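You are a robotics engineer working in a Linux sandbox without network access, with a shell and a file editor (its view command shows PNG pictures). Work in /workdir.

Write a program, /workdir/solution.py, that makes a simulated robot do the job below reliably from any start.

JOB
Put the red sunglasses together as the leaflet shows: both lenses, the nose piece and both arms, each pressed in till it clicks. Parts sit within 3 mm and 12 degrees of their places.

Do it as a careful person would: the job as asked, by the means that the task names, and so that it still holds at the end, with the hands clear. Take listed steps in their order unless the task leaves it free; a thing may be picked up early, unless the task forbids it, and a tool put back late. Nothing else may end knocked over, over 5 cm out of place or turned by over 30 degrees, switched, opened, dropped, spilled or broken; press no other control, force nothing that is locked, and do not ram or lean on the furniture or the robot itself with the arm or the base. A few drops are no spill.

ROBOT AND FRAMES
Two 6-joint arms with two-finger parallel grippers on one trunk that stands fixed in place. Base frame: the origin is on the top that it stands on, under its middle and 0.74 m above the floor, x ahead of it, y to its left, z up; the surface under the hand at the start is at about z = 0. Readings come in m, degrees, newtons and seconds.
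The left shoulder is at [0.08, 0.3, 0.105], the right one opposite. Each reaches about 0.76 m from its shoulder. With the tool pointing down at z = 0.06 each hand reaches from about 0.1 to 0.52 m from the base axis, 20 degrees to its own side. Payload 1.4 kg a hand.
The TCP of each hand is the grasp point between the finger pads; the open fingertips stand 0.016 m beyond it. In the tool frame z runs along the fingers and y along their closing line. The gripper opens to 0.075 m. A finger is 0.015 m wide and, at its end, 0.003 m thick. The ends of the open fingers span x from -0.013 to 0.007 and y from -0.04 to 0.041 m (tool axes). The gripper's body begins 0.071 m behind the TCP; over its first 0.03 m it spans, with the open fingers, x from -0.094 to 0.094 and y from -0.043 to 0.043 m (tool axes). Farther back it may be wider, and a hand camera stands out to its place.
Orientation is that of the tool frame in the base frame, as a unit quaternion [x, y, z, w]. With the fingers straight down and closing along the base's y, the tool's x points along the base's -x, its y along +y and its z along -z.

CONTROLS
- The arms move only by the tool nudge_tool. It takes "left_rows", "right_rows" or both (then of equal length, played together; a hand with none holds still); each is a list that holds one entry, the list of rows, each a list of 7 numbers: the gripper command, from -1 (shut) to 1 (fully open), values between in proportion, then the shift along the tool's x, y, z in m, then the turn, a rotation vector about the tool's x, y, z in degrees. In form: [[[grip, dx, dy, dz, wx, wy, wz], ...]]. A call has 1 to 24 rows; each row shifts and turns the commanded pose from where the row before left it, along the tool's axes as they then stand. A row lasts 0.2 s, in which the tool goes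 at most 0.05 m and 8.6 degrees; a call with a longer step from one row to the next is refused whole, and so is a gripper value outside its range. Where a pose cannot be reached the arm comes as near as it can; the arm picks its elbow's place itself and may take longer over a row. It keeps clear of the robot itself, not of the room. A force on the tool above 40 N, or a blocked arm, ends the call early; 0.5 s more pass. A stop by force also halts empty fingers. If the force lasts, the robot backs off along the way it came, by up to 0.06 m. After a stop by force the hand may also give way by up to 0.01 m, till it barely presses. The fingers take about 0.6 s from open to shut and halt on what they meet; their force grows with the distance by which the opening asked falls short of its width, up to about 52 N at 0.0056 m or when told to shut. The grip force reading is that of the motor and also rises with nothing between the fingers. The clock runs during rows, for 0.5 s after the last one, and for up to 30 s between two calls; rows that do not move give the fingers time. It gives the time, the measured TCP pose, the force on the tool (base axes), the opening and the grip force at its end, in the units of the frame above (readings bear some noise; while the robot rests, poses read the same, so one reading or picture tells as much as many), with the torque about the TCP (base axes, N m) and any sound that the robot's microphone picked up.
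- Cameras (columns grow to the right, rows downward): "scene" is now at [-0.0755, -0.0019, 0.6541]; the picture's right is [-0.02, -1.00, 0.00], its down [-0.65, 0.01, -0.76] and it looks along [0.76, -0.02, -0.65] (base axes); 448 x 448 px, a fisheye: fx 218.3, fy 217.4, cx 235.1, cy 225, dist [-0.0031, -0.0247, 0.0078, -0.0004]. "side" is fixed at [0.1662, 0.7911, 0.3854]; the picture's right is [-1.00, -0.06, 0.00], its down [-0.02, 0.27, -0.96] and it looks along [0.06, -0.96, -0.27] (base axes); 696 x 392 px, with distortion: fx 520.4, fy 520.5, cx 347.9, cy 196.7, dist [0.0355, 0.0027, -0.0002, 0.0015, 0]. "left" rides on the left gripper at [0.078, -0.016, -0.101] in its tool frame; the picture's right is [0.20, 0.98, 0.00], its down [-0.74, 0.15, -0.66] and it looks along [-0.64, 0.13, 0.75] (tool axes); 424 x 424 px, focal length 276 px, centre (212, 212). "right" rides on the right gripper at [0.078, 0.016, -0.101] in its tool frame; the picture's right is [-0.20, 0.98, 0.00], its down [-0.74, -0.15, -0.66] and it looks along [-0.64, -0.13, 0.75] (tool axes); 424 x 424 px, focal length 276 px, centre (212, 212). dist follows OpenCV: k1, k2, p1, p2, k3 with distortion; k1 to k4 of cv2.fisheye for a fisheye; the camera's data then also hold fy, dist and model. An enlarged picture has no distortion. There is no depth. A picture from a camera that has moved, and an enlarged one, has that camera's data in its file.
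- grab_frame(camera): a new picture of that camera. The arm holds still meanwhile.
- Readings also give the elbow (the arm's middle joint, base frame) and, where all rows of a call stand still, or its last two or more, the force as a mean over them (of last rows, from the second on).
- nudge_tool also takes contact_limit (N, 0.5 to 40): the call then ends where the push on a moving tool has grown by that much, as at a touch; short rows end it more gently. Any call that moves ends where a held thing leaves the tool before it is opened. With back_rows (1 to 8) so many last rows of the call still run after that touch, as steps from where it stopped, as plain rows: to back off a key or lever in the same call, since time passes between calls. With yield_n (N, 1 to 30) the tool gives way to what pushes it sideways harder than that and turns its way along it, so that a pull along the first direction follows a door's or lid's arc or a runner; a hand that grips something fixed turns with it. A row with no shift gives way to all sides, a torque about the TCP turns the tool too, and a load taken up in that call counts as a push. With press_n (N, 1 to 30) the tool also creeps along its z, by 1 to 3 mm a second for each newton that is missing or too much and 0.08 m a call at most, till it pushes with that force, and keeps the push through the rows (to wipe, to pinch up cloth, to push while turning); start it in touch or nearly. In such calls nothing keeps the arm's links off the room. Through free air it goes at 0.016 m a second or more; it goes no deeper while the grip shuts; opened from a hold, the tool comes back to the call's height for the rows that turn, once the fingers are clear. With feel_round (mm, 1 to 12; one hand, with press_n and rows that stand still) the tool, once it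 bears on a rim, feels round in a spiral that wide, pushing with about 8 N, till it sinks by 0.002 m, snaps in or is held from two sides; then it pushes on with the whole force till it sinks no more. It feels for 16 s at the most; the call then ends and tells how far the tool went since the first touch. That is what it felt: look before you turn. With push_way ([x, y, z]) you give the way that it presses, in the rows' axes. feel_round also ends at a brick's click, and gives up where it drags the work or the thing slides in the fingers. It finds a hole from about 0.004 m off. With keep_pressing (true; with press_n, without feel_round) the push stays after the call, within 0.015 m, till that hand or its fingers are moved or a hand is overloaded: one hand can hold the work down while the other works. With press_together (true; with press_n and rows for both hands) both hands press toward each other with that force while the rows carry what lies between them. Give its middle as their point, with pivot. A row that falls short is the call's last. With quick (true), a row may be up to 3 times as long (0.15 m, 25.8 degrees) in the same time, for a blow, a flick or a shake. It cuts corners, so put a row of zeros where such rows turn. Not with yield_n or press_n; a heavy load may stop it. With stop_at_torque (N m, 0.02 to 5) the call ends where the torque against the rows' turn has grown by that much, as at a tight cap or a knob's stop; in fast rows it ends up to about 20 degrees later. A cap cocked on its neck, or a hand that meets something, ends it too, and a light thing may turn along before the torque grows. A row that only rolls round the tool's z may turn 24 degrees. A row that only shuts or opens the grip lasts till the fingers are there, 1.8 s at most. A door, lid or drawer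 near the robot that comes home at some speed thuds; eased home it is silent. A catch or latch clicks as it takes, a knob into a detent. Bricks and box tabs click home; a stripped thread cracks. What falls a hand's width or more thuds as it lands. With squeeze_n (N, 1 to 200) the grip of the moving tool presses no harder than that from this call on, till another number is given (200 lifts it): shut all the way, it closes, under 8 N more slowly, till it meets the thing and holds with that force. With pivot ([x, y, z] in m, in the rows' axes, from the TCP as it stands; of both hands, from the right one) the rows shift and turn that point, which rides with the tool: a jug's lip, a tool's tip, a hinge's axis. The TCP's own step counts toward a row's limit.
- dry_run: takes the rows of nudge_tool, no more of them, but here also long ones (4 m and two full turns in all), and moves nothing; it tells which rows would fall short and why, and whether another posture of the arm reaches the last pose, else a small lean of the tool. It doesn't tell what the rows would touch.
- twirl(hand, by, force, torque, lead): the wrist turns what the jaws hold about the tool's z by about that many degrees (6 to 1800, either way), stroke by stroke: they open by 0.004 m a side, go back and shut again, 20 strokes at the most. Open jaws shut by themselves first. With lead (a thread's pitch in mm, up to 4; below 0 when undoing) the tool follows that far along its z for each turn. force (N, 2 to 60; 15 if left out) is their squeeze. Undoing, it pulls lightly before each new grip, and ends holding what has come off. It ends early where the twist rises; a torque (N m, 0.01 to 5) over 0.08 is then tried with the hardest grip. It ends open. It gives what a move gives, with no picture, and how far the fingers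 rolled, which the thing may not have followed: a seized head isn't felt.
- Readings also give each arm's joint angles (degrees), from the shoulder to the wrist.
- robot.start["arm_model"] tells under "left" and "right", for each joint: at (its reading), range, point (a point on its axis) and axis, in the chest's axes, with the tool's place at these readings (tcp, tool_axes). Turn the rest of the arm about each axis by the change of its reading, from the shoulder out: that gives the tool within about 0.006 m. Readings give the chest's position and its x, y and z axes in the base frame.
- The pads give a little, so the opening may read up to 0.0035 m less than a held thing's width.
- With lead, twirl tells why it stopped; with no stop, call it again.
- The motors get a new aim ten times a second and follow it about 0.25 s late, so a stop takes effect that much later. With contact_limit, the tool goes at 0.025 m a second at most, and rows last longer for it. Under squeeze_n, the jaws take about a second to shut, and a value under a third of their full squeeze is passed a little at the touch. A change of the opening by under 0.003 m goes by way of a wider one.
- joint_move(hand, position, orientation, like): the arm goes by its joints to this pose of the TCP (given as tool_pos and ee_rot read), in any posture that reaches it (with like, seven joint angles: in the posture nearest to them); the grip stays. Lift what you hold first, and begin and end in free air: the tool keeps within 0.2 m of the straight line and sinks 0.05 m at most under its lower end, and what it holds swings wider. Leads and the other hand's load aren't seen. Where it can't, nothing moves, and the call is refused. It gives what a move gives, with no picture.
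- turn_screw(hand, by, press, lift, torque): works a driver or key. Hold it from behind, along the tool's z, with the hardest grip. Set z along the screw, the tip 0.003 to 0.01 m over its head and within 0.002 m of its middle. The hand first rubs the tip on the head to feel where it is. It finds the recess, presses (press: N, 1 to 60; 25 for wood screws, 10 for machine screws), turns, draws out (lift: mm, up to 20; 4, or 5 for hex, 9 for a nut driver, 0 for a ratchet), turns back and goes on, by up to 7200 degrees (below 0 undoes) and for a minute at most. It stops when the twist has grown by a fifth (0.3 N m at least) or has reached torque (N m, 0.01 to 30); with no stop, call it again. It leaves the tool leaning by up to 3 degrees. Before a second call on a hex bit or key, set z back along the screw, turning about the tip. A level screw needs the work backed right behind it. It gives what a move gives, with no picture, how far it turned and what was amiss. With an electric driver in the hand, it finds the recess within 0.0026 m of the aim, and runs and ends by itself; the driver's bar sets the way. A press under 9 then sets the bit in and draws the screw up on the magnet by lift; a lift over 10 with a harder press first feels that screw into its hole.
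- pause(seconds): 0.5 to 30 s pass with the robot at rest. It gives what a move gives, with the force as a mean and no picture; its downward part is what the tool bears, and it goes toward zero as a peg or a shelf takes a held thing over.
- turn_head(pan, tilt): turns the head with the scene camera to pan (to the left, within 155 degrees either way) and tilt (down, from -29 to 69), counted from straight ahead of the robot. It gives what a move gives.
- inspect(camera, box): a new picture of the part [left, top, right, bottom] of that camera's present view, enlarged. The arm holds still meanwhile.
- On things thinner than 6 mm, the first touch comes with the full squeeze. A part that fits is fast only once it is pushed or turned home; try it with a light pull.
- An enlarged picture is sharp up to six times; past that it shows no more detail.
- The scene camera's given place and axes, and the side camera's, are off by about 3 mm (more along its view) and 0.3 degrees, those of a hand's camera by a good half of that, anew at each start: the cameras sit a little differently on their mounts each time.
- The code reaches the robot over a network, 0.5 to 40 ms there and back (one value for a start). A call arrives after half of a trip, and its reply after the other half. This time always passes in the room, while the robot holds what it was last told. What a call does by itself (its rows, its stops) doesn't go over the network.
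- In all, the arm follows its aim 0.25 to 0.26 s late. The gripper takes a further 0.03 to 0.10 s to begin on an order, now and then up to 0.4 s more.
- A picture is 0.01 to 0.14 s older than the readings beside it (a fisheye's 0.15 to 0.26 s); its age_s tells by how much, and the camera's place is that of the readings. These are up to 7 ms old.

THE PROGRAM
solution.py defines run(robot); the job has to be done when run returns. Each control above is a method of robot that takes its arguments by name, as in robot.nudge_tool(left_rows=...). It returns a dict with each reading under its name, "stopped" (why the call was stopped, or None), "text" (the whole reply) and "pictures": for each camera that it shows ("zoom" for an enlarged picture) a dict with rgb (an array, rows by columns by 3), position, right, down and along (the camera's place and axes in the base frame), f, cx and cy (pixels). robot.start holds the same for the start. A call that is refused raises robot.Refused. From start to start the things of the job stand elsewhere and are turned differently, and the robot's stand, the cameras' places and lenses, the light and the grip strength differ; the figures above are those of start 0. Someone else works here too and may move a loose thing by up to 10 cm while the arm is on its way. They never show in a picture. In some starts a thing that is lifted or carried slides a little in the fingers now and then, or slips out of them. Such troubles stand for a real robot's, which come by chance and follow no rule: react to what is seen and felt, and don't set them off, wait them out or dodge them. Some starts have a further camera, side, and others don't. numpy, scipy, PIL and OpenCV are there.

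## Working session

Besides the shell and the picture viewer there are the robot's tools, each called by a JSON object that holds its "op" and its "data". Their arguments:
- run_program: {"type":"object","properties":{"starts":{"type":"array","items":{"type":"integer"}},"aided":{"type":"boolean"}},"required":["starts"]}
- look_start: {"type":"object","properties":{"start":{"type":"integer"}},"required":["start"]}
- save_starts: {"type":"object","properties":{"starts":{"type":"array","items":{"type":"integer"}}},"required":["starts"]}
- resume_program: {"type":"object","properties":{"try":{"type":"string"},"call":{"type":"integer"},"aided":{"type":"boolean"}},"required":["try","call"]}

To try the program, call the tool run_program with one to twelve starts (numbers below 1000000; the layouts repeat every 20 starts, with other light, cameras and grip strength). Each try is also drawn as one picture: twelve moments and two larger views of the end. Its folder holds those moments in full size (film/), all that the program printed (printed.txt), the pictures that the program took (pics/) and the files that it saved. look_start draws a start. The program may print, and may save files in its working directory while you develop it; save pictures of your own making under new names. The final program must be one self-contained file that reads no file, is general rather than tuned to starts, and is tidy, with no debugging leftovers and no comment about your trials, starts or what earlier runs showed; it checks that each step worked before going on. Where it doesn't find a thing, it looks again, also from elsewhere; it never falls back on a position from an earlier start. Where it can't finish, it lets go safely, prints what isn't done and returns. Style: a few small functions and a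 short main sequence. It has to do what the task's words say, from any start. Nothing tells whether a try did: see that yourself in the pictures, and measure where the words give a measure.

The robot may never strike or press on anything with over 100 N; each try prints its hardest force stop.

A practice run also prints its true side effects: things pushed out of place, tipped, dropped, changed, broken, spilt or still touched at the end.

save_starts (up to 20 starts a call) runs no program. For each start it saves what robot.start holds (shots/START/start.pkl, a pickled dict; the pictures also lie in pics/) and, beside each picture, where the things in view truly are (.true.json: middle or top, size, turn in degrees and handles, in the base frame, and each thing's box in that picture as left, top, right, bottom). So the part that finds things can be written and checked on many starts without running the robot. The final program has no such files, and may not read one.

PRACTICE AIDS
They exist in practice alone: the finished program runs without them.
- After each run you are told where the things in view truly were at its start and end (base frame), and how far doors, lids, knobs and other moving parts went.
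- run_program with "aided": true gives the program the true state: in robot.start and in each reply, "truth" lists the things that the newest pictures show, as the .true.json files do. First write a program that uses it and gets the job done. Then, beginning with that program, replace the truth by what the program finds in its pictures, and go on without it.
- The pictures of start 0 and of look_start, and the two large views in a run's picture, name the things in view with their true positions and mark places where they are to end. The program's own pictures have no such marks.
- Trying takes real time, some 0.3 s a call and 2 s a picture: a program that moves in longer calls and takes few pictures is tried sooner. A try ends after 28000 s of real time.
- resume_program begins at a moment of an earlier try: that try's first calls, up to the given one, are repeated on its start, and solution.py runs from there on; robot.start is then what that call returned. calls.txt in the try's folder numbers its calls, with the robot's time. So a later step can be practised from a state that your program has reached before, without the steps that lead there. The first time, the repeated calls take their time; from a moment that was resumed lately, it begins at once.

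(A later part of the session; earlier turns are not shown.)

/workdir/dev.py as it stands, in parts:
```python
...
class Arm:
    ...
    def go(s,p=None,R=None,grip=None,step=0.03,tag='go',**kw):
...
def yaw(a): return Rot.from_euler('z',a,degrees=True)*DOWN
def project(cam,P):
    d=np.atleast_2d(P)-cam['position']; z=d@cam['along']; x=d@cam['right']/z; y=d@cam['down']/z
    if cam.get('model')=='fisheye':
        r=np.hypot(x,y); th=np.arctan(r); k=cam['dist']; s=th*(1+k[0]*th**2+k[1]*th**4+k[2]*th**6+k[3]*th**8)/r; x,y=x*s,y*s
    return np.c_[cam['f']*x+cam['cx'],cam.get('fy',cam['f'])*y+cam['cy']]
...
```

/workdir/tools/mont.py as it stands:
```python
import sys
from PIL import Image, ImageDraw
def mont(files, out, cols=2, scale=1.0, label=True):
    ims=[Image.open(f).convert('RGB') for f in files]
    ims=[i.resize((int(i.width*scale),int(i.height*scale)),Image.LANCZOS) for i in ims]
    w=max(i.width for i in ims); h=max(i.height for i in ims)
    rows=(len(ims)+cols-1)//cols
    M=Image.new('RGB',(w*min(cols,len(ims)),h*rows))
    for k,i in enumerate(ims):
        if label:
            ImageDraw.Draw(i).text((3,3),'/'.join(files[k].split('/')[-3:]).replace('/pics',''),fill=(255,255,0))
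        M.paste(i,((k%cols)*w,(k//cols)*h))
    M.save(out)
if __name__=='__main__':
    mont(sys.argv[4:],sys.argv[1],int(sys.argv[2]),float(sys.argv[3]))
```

View /workdir/view/a.png

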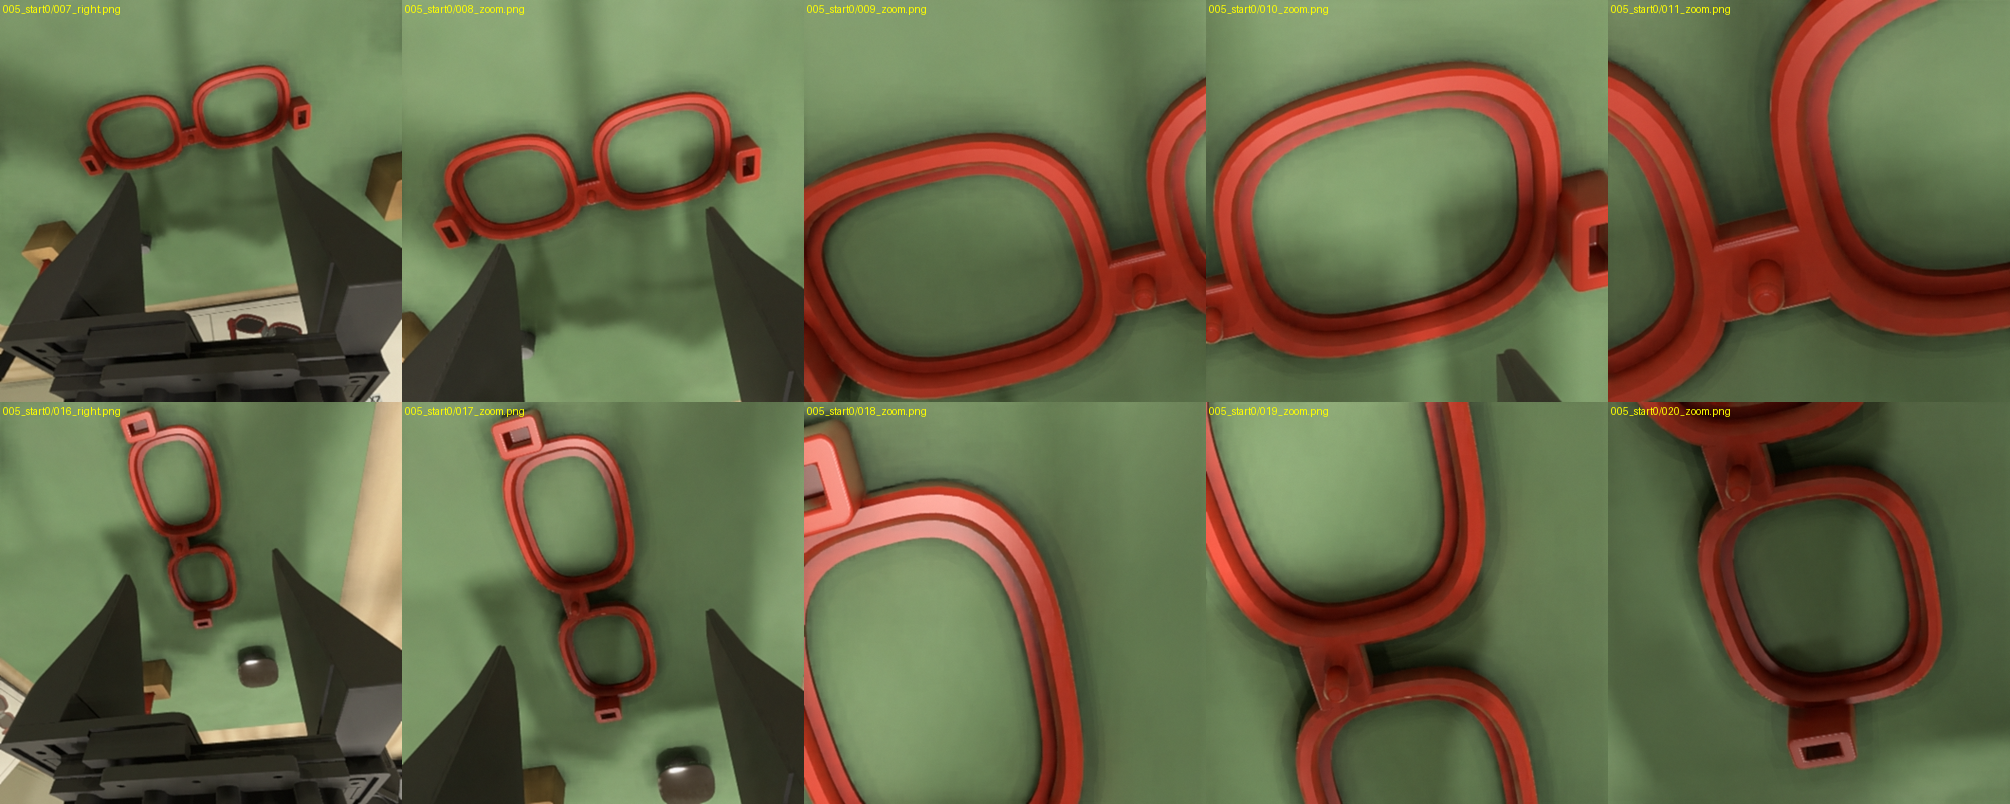

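```bash
cd /workdir; cat > vis.py <<'EOF'
import numpy as np, cv2, json
from scipy.spatial.transform import Rotation as Rot
from scipy.ndimage import map_coordinates
MM=0.001
def load(path):
    path=path.replace('.png','')
    c=json.load(open(path+'.json')); c={k:(np.array(v) if isinstance(v,list) else v) for k,v in c.items()}
    c['rgb']=cv2.imread(path+'.png')[...,::-1].copy(); return c
def T(p=(0,0,0),R=None):
    M=np.eye(4); M[:3,3]=p
    if R is not None: M[:3,:3]=R.as_matrix() if hasattr(R,'as_matrix') else R
    return M
def Rz(a): return Rot.from_euler('z',a,degrees=True)
def act(M,P): return P@M[:3,:3].T+M[:3,3]
inv=np.linalg.inv
def campose(c):
    R=Rot.from_matrix(np.c_[c['right'],c['down'],c['along']]); return T(c['position'],R)
def pix(c,Pc):
    return Pc[...,:2]/Pc[...,2:]*c['f']+[c['cx']-.5,c['cy']-.5]
def sup(a,b,n,N=48):
    t=np.arange(N)*2*np.pi/N; c,s=np.cos(t),np.sin(t)
    r=(np.abs(c)**n+np.abs(s)**n)**(-1/n)
    return np.c_[a*r*c,b*r*s]
def rect(a,b,r=0.3):
    t=np.radians([0,45,90]); q=np.c_[a-r+r*np.cos(t),b-r+r*np.sin(t)]
    return np.r_[q,(q*[-1,1])[::-1],-q,(q*[1,-1])[::-1]]
def loft(rings,at=(0,0),hollow=False):
    V=np.array([np.c_[xy+at,np.full(len(xy),z)] for xy,z in rings])
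    if hollow: V=np.r_[V,V[:1]]
    else: V=np.r_[[V[0]*0+V[0].mean(0)],V,[V[-1]*0+V[-1].mean(0)]]
    return V*MM
def edges(shape,M,c,spacing=3.,mask=None):
    """model points on the silhouette: index data (for refit), 3d points, outward image normals"""
    h,w=c['rgb'].shape[:2]; m=np.zeros((h,w),np.uint8) if mask is None else mask.copy(); out=[]; off=0
    for V in shape:
        U=pix(c,act(M,V)); U1=np.roll(U,-1,1)
        d1=U1[1:]-U[:-1]; d2=U[1:]-U1[:-1]
        front=d1[...,0]*d2[...,1]-d1[...,1]*d2[...,0]<0
        Q=np.stack([U[:-1],U1[:-1],U1[1:],U[1:]],2)[front]
        for q in np.round(np.clip(Q,-1e4,1e4)*16).astype(np.int32): cv2.fillConvexPoly(m,q,1,shift=4)
        idx=off+np.arange(V.shape[0]*V.shape[1]).reshape(V.shape[:2]); off+=idx.size
        a=front!=np.roll(front,1,0); b=front!=np.roll(front,1,1)
        out+=[np.c_[idx[:-1][a],np.roll(idx,-1,1)[:-1][a]],np.c_[idx[:-1][b],idx[1:][b]]]
    E=np.concatenate(out); P=np.concatenate([V.reshape(-1,3) for V in shape]); U=pix(c,act(M,P))
    d=U[E[:,1]]-U[E[:,0]]; L=np.hypot(*d.T); cum=np.cumsum(L)
    s=np.arange(spacing/2,cum[-1],spacing); k=np.searchsorted(cum,s); t=1-(cum[k]-s)/L[k]
    E=E[k]; X=P[E[:,0]]*(1-t[:,None])+P[E[:,1]]*t[:,None]; n=(d[k]/L[k,None])@[[0,1],[-1,0]]
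    u=pix(c,act(M,X))
    at=lambda q: map_coordinates(m,np.round(q).T[::-1],order=0,cval=1)
    o1,o2=at(u+1.8*n)==0,at(u-1.8*n)==0
    n[o2]*=-1; ok=(o1!=o2)&(u>2).all(1)&(u<[w-3,h-3]).all(1)
    return E[ok],t[ok],X[ok],n[ok],m
def search(score,u,n,reach,thr):
    s=np.arange(-reach-2,reach+2.01,0.5); q=u[:,None]+s[None,:,None]*n[:,None]
    prof=map_coordinates(score,[q[...,1],q[...,0]],order=1,mode='nearest')
    g=prof[:,:-6]-prof[:,6:]; s=s[3:-3]
    k=np.argmax(g*np.exp(-0.5*(s/reach)**2),1); i=np.arange(len(u))
    for _ in range(3):
        k=np.clip(k,1,len(s)-2); k=k+np.argmax(np.stack([g[i,k-1],g[i,k],g[i,k+1]],1),1)-1
    ok=(k>0)&(k<len(s)-1); k=np.clip(k,1,len(s)-2)
    a,b,cc=g[i,k-1],g[i,k],g[i,k+1]
    return s[k]+np.clip(0.25*(a-cc)/np.minimum(a-2*b+cc,-1e-6),-.5,.5), ok&(b>thr)
def redness(c):
    x=cv2.GaussianBlur(c['rgb'].astype(np.float32),(0,0),0.7)
    return np.clip((x[...,0]-x[...,1])/(x[...,0]+x[...,1]+10),-0.1,0.25)/0.35
def twist(x,about=(0,0,0)):
    R=Rot.from_rotvec(x[3:6]); return T(x[:3]+np.array(about)-R.apply(about),R)
def draw(c,shape,M,scale=2,col=(255,255,0),img=None):
    im=cv2.resize(c['rgb'],None,fx=scale,fy=scale,interpolation=cv2.INTER_CUBIC) if img is None else img
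    _,_,X,n,_=edges(shape,M,c,1.5)
    for u in (pix(c,act(M,X))+.5)*scale-.5:
        im[int(round(u[1])),int(round(u[0]))]=col
    return im
def save(path,ims,cols):
    h=max(i.shape[0] for i in ims); w=max(i.shape[1] for i in ims); M=np.zeros((h*((len(ims)+cols-1)//cols),w*min(cols,len(ims)),3),np.uint8)
    for k,i in enumerate(ims): M[k//cols*h:k//cols*h+i.shape[0],k%cols*w:k%cols*w+i.shape[1]]=i
    cv2.imwrite(path,M[...,::-1])
def fit(shape,M,cams,scores,reaches=(20,12,8,5,3,3),thr=0.25):
    """M: model -> camera; cams share one camera pose"""
    for reach in reaches:
        D=[]
        for c,sc in zip(cams,scores):
            _,_,X,n,_=edges(shape,M,c); u=pix(c,act(M,X)); d,ok=search(sc,u,n,reach,thr)
            D.append((c,X[ok],n[ok],(u+d[:,None]*n)[ok]))
        res=lambda M: np.concatenate([((pix(c,act(M,X))-v)*n).sum(1) for c,X,n,v in D])
        for _ in range(4):
            r=res(M); J=np.stack([(res(M@twist(np.eye(6)[i]*1e-5))-r)/1e-5 for i in range(6)],1)
            w=1/(1+(r/(reach/4))**2)
            x=-np.linalg.solve((J.T*w)@J+np.diag([1e4]*3+[100]*3),(J.T*w)@r); M=M@twist(x)
    r=res(M)
    return M,np.median(np.abs(r)),len(r)
EOF
cat > tools/fitframe.py <<'EOF'
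import sys; sys.path.insert(0,'/workdir')
from vis import *
from scipy.optimize import least_squares
np.set_printoptions(precision=3,suppress=True,linewidth=200)
p0=dict(yc=34,ao=24,bo=30,no=3.2,h=6,ch=1,ai=17,bi=23,ni=3.2,hl=2,aw=20,bw=26,sx=10,sy=68,sa=7.5,sb=5.5,sh=15,sr=1,bx=11,ba=4.5,bh=6)
def frame(p):
    g=type('g',(),p); S=[]
    for s in (-1,1):
        O=lambda d: sup(g.ao-d,g.bo-d,g.no)
        S.append(loft([(O(g.ch),0),(O(0),g.ch),(O(0),g.h-g.ch),(O(g.ch),g.h),(sup(g.aw+.6,g.bw+.6,g.no),g.h),(sup(g.aw,g.bw,g.no),g.h-.6),(sup(g.aw,g.bw,g.no),g.hl),(sup(g.ai,g.bi,g.ni),g.hl),(sup(g.ai,g.bi,g.ni),0)],(0,s*g.yc),True))
        S.append(loft([(rect(g.sa,g.sb,g.sr),0),(rect(g.sa,g.sb,g.sr),g.sh-.5),(rect(g.sa-.5,g.sb-.5,g.sr),g.sh)],(g.sx,s*g.sy)))
    S.append(loft([(rect(g.ba,9),0),(rect(g.ba,9),g.bh)],(g.bx,0)))
    return S
if __name__=='__main__':
    groups=[['runs/002_start0/pics/006_zoom'],['runs/002_start0/pics/009_zoom'],['runs/003_start0/pics/063_right'],
     ['runs/005_start0/pics/%03d_zoom'%i for i in (8,9,10,11)],['runs/005_start0/pics/%03d_zoom'%i for i in (17,18,19,20)]]
    G=[[load(f) for f in g] for g in groups]; SC=[[redness(c) for c in g] for g in G]
    W=T([0.224,-0.08,0.008]); Ms=[]; p=dict(p0); S=frame(p)
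    for g,sc in zip(G,SC):
        M=inv(campose(g[0]))@W
        m=edges(S,M,g[0])[4]; a=np.argwhere(m).mean(0)[::-1]; red=(sc[0]>.4)
        red&=cv2.dilate(m,np.ones((61,61)))>0
        b=np.argwhere(red).mean(0)[::-1]; d=(b-a)/g[0]['f']
        if g is not G[1]: M=T(R=Rot.from_rotvec([-d[1],d[0],0]))@M
        M,e,n=fit(S,M,g[:1],sc[:1]); print(e,n); Ms.append(M)
    keys=[k for k in p if k not in('aw','bw')]
    for reach in (10,8,6,4,3,3,3):
        S=frame(p); D=[]
        for i,(g,scs) in enumerate(zip(G,SC)):
            for c,sc in zip(g,scs):
                E,t,X,n,_=edges(S,Ms[i],c); u=pix(c,act(Ms[i],X)); d,ok=search(sc,u,n,reach,.3)
                D.append((i,c,E[ok],t[ok],n[ok],(u+d[:,None]*n)[ok]))
        def res(x):
            q=dict(p); q.update({k:p[k]+v for k,v in zip(keys,x)})
            P=np.concatenate([V.reshape(-1,3) for V in frame(q)]); y=x[len(keys):].reshape(-1,6)*1e-3
            r=[((pix(c,act(Ms[i]@twist(y[i]),P[E[:,0]]*(1-t[:,None])+P[E[:,1]]*t[:,None]))-v)*n).sum(1) for i,c,E,t,n,v in D]
            return np.concatenate(r+[x[:len(keys)]*0.5,np.full(400,(2*(q['sy']+q['sb'])-147)*2)])
        o=least_squares(res,np.zeros(len(keys)+6*len(G)),loss='cauchy',f_scale=reach/4,max_nfev=10)
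        p.update({k:p[k]+v for k,v in zip(keys,o.x)}); Ms=[M@twist(y) for M,y in zip(Ms,o.x[len(keys):].reshape(-1,6)*1e-3)]
        print(np.median(np.abs(o.fun)))
    print({k:round(float(v),2) for k,v in p.items()})
    for g,M in zip(G,Ms):
        F=campose(g[0])@M; print(F[:3,3]*1000,Rot.from_matrix(F[:3,:3]).as_rotvec(degrees=True))
    S=frame(p); import pickle; pickle.dump((p,groups,Ms),open('view/framefit.pkl','wb'))
    save('view/a.png',[draw(G[i][j],S,Ms[i],1.5) for i,j in [(0,0),(3,2),(3,3),(4,1),(4,2),(4,3)]],3)
EOF
time python3 tools/fitframe.py
```

```text
0.31108578382728347 398
0.2853551297107169 233
0.32223613670693285 289
0.4337158336347656 483
0.42529107089860574 485
0.3809818564015981
0.3581019025853679
0.35664843838180615
0.33919769988658965
0.32654551096640627
0.3229759755429969
0.32089434034359143
{'yc': 34.42, 'ao': 24.02, 'bo': 30.0, 'no': 2.99, 'h': 5.84, 'ch': 0.85, 'ai': 17.29, 'bi': 23.29, 'ni': 3.02, 'hl': 1.54, 'aw': 20.0, 'bw': 26.0, 'sx': 7.94, 'sy': 68.34, 'sa': 7.49, 'sb': 5.16, 'sh': 15.09, 'sr': 1.88, 'bx': 8.56, 'ba': 5.41, 'bh': 5.26}
[222.552 -75.937  17.125] [1.986 0.462 0.925]
[223.336 -75.227  12.131] [0.084 0.138 0.   ]
[224.293 -89.889  12.849] [-1.985  1.978  0.905]
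[225.674 -86.588  10.792] [-1.394  1.166  1.189]
[229.447 -87.363  12.284] [-1.967  0.695  1.144]
real	0m5.249s
user	0m8.971s
sys	0m0.130s
```

View /workdir/view/a.png

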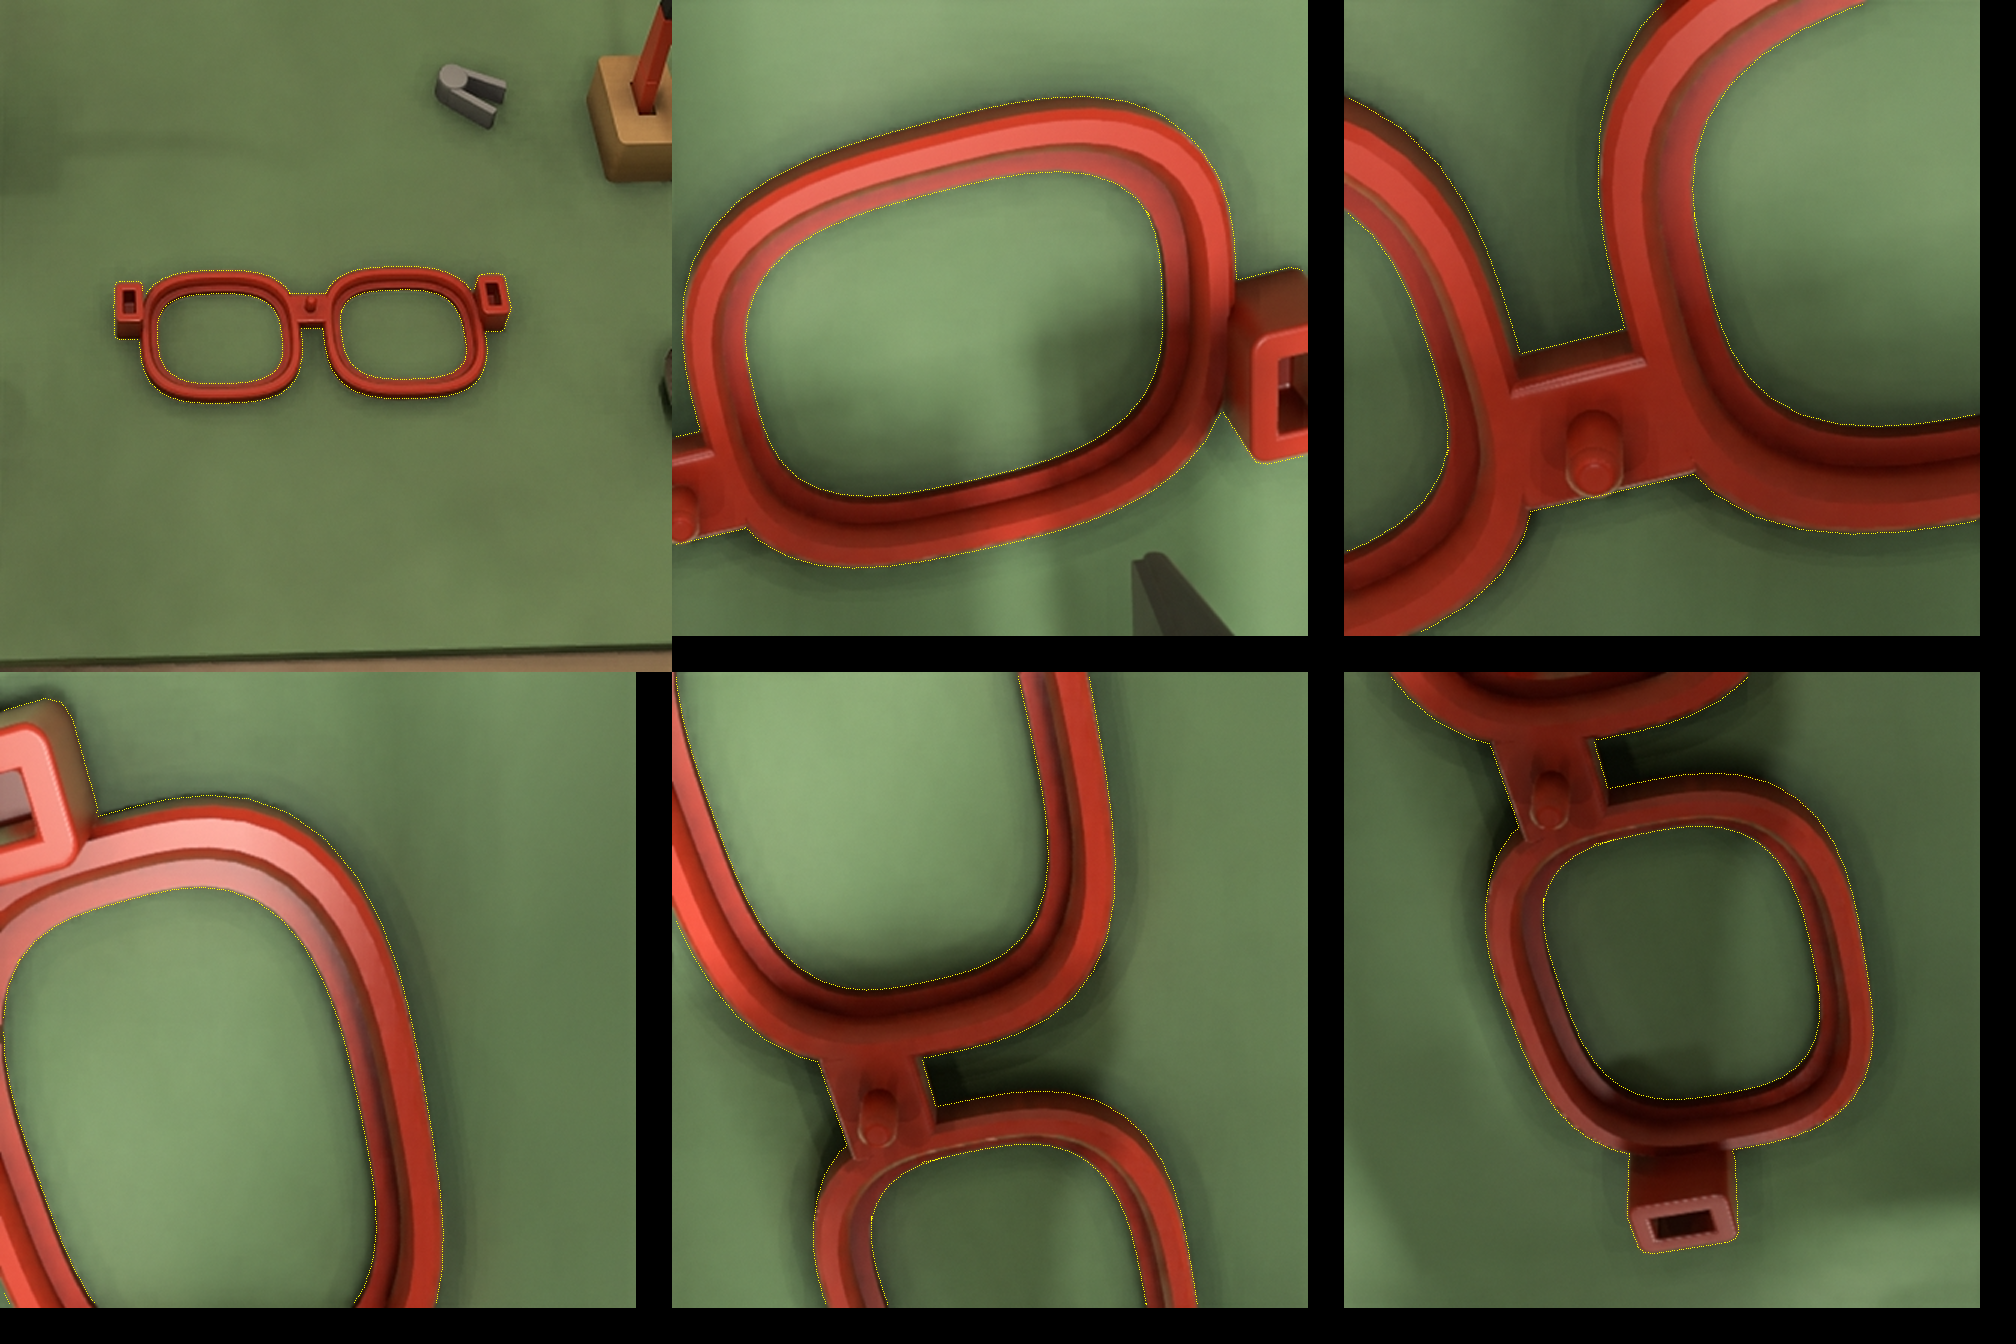

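```bash
cd /workdir; cat >> vis.py <<'EOF'
def rectify(c,M,x0,x1,y0,y1,z,ppm=25,plane='xy',gain=1.0,grid=1):
    """plane patch of the model frame (mm); first coord to the right, second up"""
    a,b=np.meshgrid(np.arange(x0,x1,1/ppm),np.arange(y1,y0,-1/ppm)); zz=a*0+z
    P=np.stack({'xy':[a,b,zz],'xz':[a,zz,b],'yz':[zz,a,b]}[plane],-1)*MM
    u=pix(c,act(M,P)).astype(np.float32); im=cv2.remap(c['rgb'],u[...,0],u[...,1],cv2.INTER_CUBIC)
    im=np.clip(im.astype(float)*gain,0,255).astype(np.uint8)
    for x in range(int(np.ceil(x0)),int(x1)+1):
        for y in range(int(np.ceil(y0)),int(y1)+1):
            i,j=int(round((y1-y)*ppm)),int(round((x-x0)*ppm))
            if x%grid==0 and y%grid==0 and i<im.shape[0] and j<im.shape[1]:
                im[max(i-1,0):i+1,max(j-1,0):j+1]=(0,255,255) if x%5==0 or y%5==0 else (255,255,255)
                if x%5==0 and y%5==0: cv2.putText(im,f'{x},{y}',(j+2,i-2),0,0.35,(255,255,0))
    return im
EOF
cat > tools/t.py <<'EOF'
import sys; sys.path.insert(0,'/workdir')
from vis import *; import pickle
p,groups,Ms=pickle.load(open('view/framefit.pkl','rb')); G=[[load(f) for f in g] for g in groups]
save('view/a.png',[rectify(G[3][3],Ms[3],-2,22,-12,12,5.8,gain=1.5),rectify(G[4][2],Ms[4],-2,22,-12,12,5.8,gain=1.8),rectify(G[3][2],Ms[3],-28,-4,22,46,5.8),
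rectify(G[3][0],Ms[3],-4,20,56,80,15),rectify(G[4][3],Ms[4],-4,20,56,80,15,gain=1.5),rectify(G[1][0],Ms[1],-4,20,-2,22,0,plane='xz',gain=1.3)],3)
EOF
python3 tools/t.py
```

```text
(no output)
```

View /workdir/view/a.png

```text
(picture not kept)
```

```bash
cd /workdir
cat > solution.py <<'EOF'
import sys; sys.path.insert(0,'/workdir')
from dev import *
import vis
def look(robot,h,P,half):
    cam=robot.grab_frame(camera=h)['pictures'][h]
    for p,hf in zip(P,half):
        u,v=project(cam,np.array(p))[0]; u=np.clip(u,hf,424-hf); v=np.clip(v,hf,424-hf)
        robot.inspect(camera=h,box=[int(u-hf),int(v-hf),int(u+hf),int(v+hf)])
def run(robot):
    L=Arm(robot,'left'); A=Arm(robot,'right')
    A.go([0.38,-0.36,0.14]); A.go([0.2,-0.34,0.14]); A.go([0.194,-0.225,0.06])
    lens=[0.194,-0.237,0.024]; nose=[0.324,-0.163,0.015]
    look(robot,'right',[lens],[75])
    A.go([0.15,-0.225,0.08],Rot.from_euler('y',-25,degrees=True)*yaw(0))
    look(robot,'right',[lens],[70])
    A.go([0.17,-0.225,0.1],yaw(0)); A.go([0.17,-0.225,0.1],yaw(90)); A.go([0.19,-0.22,0.06])
    look(robot,'right',[lens],[75])
    A.go([0.19,-0.30,0.09]); A.go([0.27,-0.33,0.09],Rot.from_euler('x',45,degrees=True)*yaw(90))
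    look(robot,'right',[[0.305,-0.225,0.05],[0.3,-0.225,0.12]],[90,90])
    A.go([0.19,-0.30,0.12],yaw(90)); A.go([0.17,-0.1,0.12],yaw(0)); A.go([0.26,-0.12,0.06])
    look(robot,'right',[nose],[40])
    A.go([0.33,-0.12,0.06])
    look(robot,'right',[nose],[40])
    A.go([0.33,-0.11,0.06],yaw(-50))
    look(robot,'right',[nose],[40])
EOF
```

```text
(no output)
```

{"op": "run_program", "data": {"starts": [0]}}

```text
start 0: the program ran to its end; ended at 24 s after 29 calls; force stops 1, the hardest at 42 N; side effects: none; picture: runs/006_start0/film.png
truly, at the start (base frame, m): dark lens middle [0.194, 0.07, 0.024], turned -90.0 degrees; sunglasses arm middle [0.297, 0.062, 0.08], turned -90.0 degrees; dark lens middle [0.194, -0.23, 0.024], turned -90.0 degrees; sunglasses arm middle [0.297, -0.218, 0.08], turned -90.0 degrees; nose piece middle [0.322, -0.156, 0.015], turned -29.0 degrees; green work board middle [0.284, -0.08, 0.019], turned -90.0 degrees; sunglasses frame middle [0.224, -0.08, 0.016], turned -90.0 degrees; leaflet middle [0.58, -0.054, 0.133], turned -90.0 degrees; folded grey t-shirt middle [0.1, 0.598, 0.029], turned -89.0 degrees; folded grey t-shirt middle [0.107, 0.601, 0.009], turned -91.0 degrees
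truly, at the end (base frame, m): dark lens middle [0.194, 0.07, 0.024], turned -90.0 degrees; sunglasses arm middle [0.297, 0.062, 0.08], turned -90.0 degrees; dark lens middle [0.194, -0.23, 0.024], turned -90.0 degrees; sunglasses arm middle [0.293, -0.217, 0.08], turned -90.0 degrees; nose piece middle [0.322, -0.156, 0.015], turned -29.0 degrees; green work board middle [0.284, -0.08, 0.019], turned -90.0 degrees; sunglasses frame middle [0.224, -0.08, 0.016], turned -90.0 degrees; leaflet middle [0.58, -0.054, 0.133], turned -90.0 degrees; folded grey t-shirt middle [0.1, 0.598, 0.029], turned -89.0 degrees; folded grey t-shirt middle [0.107, 0.601, 0.009], turned -91.0 degrees
go 1.1 [ 380.4 -359.7  139.4] [ 0.11  0.   -0.46] [-2.5, 0.7, -1.8] [-9.4, 22.0, 0.0, 75.0, 83.0, 89.9, -8.9] 0.075 None []
go 3.1 [ 201.5 -340.1  140.4] [ 0.   -0.23 -0.46] [3.0, 0.3, 1.3] [-12.3, -18.1, 0.0, 116.2, 81.7, 89.9, -11.9] 0.075 None []
go 5.0 [ 202.4 -257.4   89.4] [ 0.8  -2.18 -1.15] [-0.9, -2.3, 4.4] [12.4, -19.9, 0.0, 128.7, 68.9, 89.7, 13.5] 0.0747 stopped in row 5 (right hand): the force on the tool passed its limit at 42 N (the readings are from after the stop); the commanded pose is now the measured one []
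go 6.4 [ 155.7 -257.1  110.4] [  1.27 -26.6    0.  ] [1.8, -1.7, -0.9] [32.9, -54.1, 0.0, 137.7, 73.0, 103.0, 30.2] 0.075 None []
go 7.8 [ 174.  -258.5  129.7] [ 0.92 -1.26 -0.11] [-1.3, 0.0, -2.9] [14.0, -25.5, 0.0, 122.9, 81.0, 89.4, 14.2] 0.075 None []
go 10.7 [ 174.7 -257.4  130.6] [-0.13 -2.04 89.99] [2.0, 1.0, 2.2] [37.0, -30.3, 0.0, 125.3, 83.2, 89.9, -53.0] 0.075 None []
go 11.6 [ 194.3 -252.6   91.4] [-0.25 -1.78 89.83] [-0.2, 0.5, 2.5] [34.1, -26.1, 0.0, 132.1, 72.4, 89.9, -55.8] 0.075 None []
go 12.7 [ 194.7 -332.5  118. ] [-0.51 -1.65 89.67] [-1.1, 0.1, -2.9] [4.2, -32.2, 0.0, 129.0, 81.8, 89.5, -85.5] 0.075 None []
go 14.1 [ 241.6 -348.8  119.8] [ 19.74 -21.79  87.92] [-2.8, 2.9, -2.7] [-25.2, -13.6, 0.0, 117.5, 86.8, 65.6, -117.2] 0.075 None ['right hand out of reach, approached as far as the arm can: row 4 (row 4: joint 4, 6 at its end (1 is at the shoulder); short by 0.007 m and 4.0 degrees)']
go 16.1 [ 176.3 -315.   133.7] [-9.43  7.14 89.72] [0.2, -0.3, 0.8] [27.7, -31.7, 0.0, 127.9, 87.5, 100.1, -61.9] 0.075 None ['right hand out of reach, approached as far as the arm can: row 6 (row 6: joint 4 at its end (1 is at the shoulder); short by 0.015 m and 7.0 degrees)']
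go 19.1 [ 157.2 -121.7   94.4] [-11.36  -1.38  -0.11] [-1.4, -3.3, -1.4] [57.0, -1.4, 0.0, 113.6, 76.6, 97.4, 57.7] 0.075 None []
go 20.4 [ 246.8 -151.9   41.6] [-11.02  -1.15  -0.57] [-2.8, -1.7, -0.1] [38.3, 8.9, 0.0, 114.9, 62.2, 99.3, 39.4] 0.075 None []
go 21.5 [ 317.5 -151.    42.9] [-10.67  -1.49  -0.57] [-4.5, -2.1, -1.0] [31.2, 20.2, 0.0, 100.0, 64.2, 99.9, 32.1] 0.075 None []
go 23.6 [ 317.8 -142.4   40.4] [ -9.95  -5.92 -49.62] [2.1, 1.6, -0.9] [29.0, 15.1, 0.0, 106.1, 63.3, 100.3, 79.2] 0.075 None []
```

```bash
cd /workdir; P=$(ls -d runs/* | tail -1)/pics; ls $P | grep png | tr '\n' ' '; python3 tools/mont.py view/a.png 5 0.9 $(ls $P/*.png | tail -15)
```

```text
000_left.png 000_right.png 000_scene.png 000_side.png 004_right.png 005_zoom.png 008_right.png 009_zoom.png 014_right.png 015_zoom.png 018_right.png 019_zoom.png 020_zoom.png 025_right.png 026_zoom.png 028_right.png 029_zoom.png 031_right.png 032_zoom.png 
```

View /workdir/view/a.png

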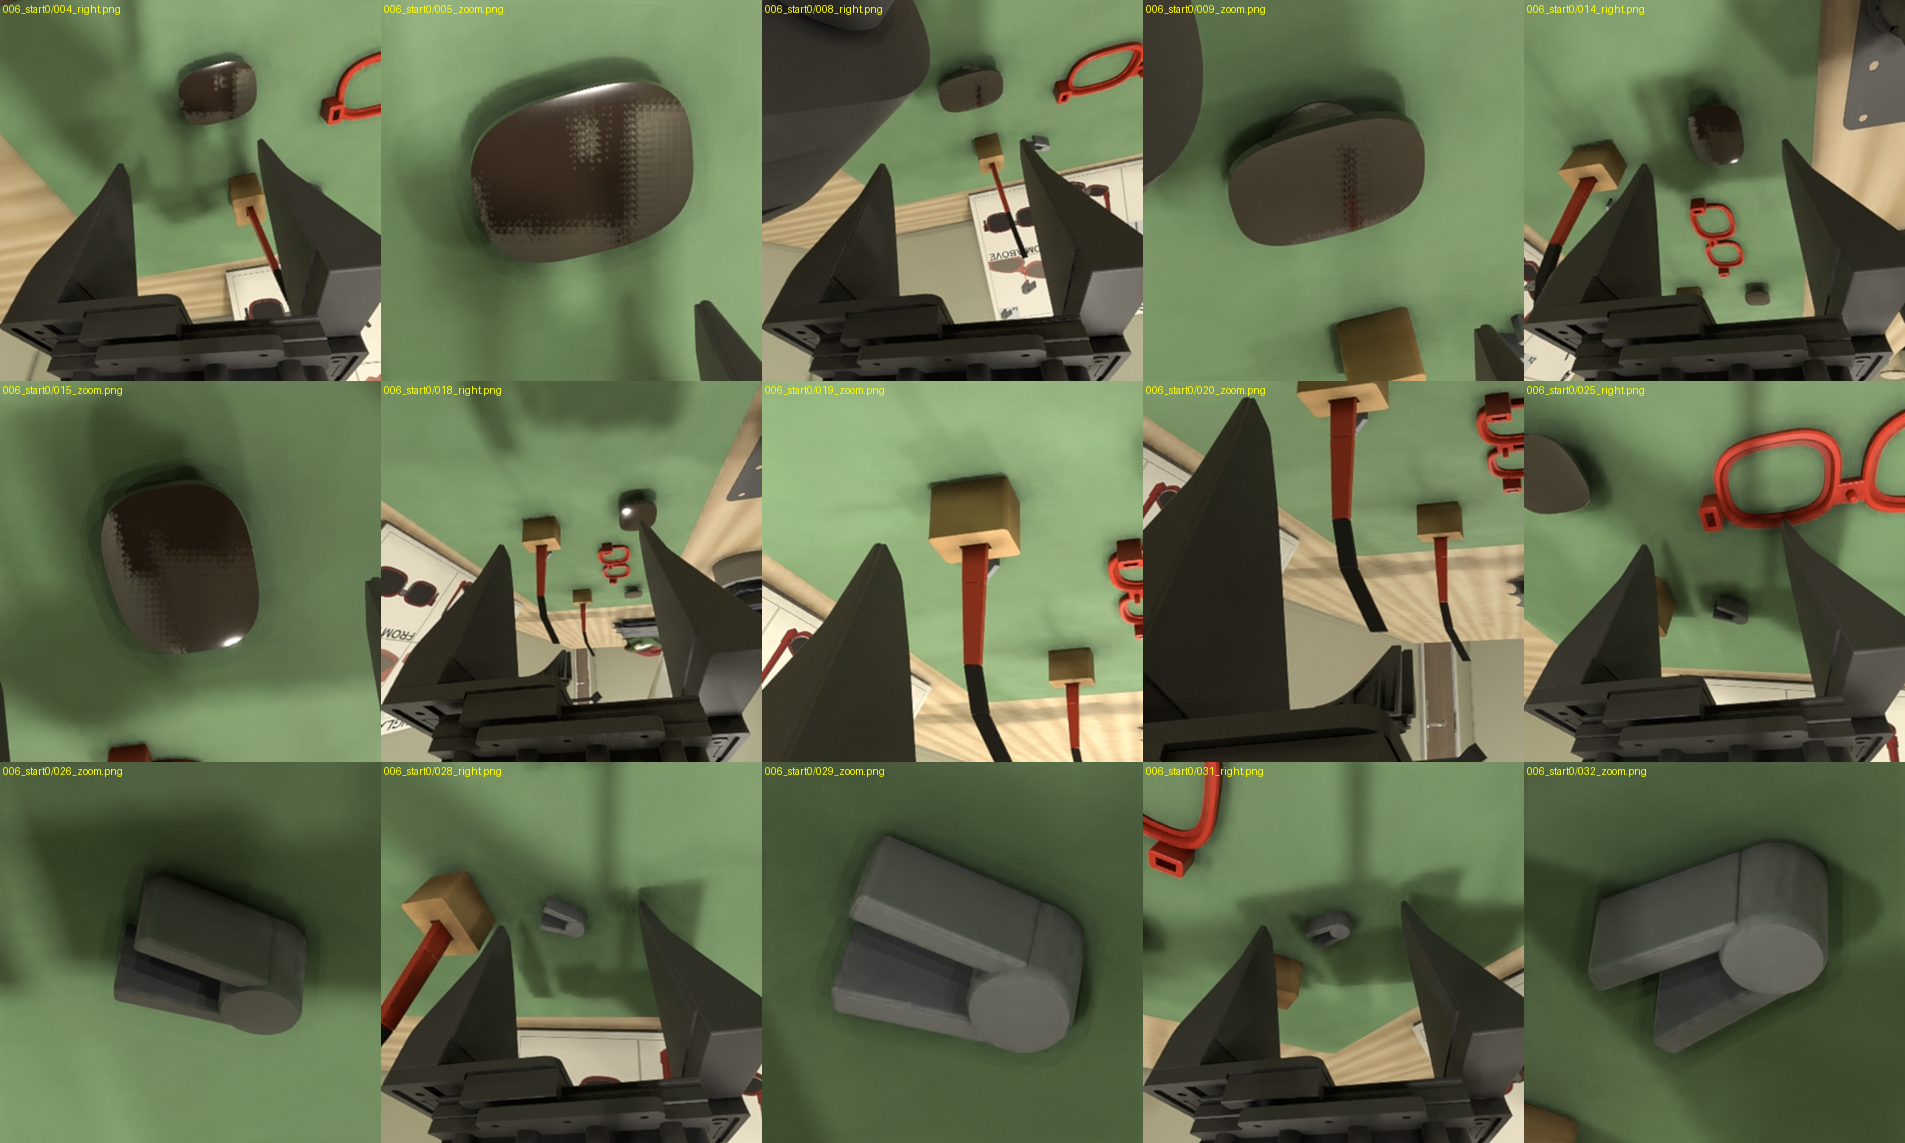

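```bash
cd /workdir
cat > solution.py <<'EOF'
import sys; sys.path.insert(0,'/workdir')
from dev import *
def run(robot):
    L=Arm(robot,'left'); A=Arm(robot,'right'); log=[]
    for y in (25,-65):
        for g in (1,-1):
            L.go([0.3,0.33,0.1],yaw(y),grip=g); L.go(); log.append(('hand',L.r,robot.inspect(camera='side',box=[50,60,360,370])['pictures']['zoom']))
    A.go([0.38,-0.36,0.14]); A.go([0.2,-0.34,0.14]); A.go([0.17,-0.2,0.14]); A.go([0.18,-0.08,0.14]); A.go([0.18,-0.08,0.12],yaw(90))
    c=np.array([0.224,-0.11,0.05])
    for d in ([0,0,20],[0,0,10],[0,0,0],[2,0,0],[4,0,0],[2,0,0],[0,0,0],[0,2,0],[0,4,0],[0,2,0],[0,0,0],[0,0,-4],[0,0,0],[0,0,4],[15,0,0],[-15,0,0],[0,-15,0],[0,15,0]):
        A.go(c+np.array(d)/1000); log.append(('f',A.r,robot.inspect(camera='right',box=[70,10,350,290])['pictures']['zoom']))
    pickle.dump(log,open('log.pkl','wb'))
EOF
```

```text
(no output)
```

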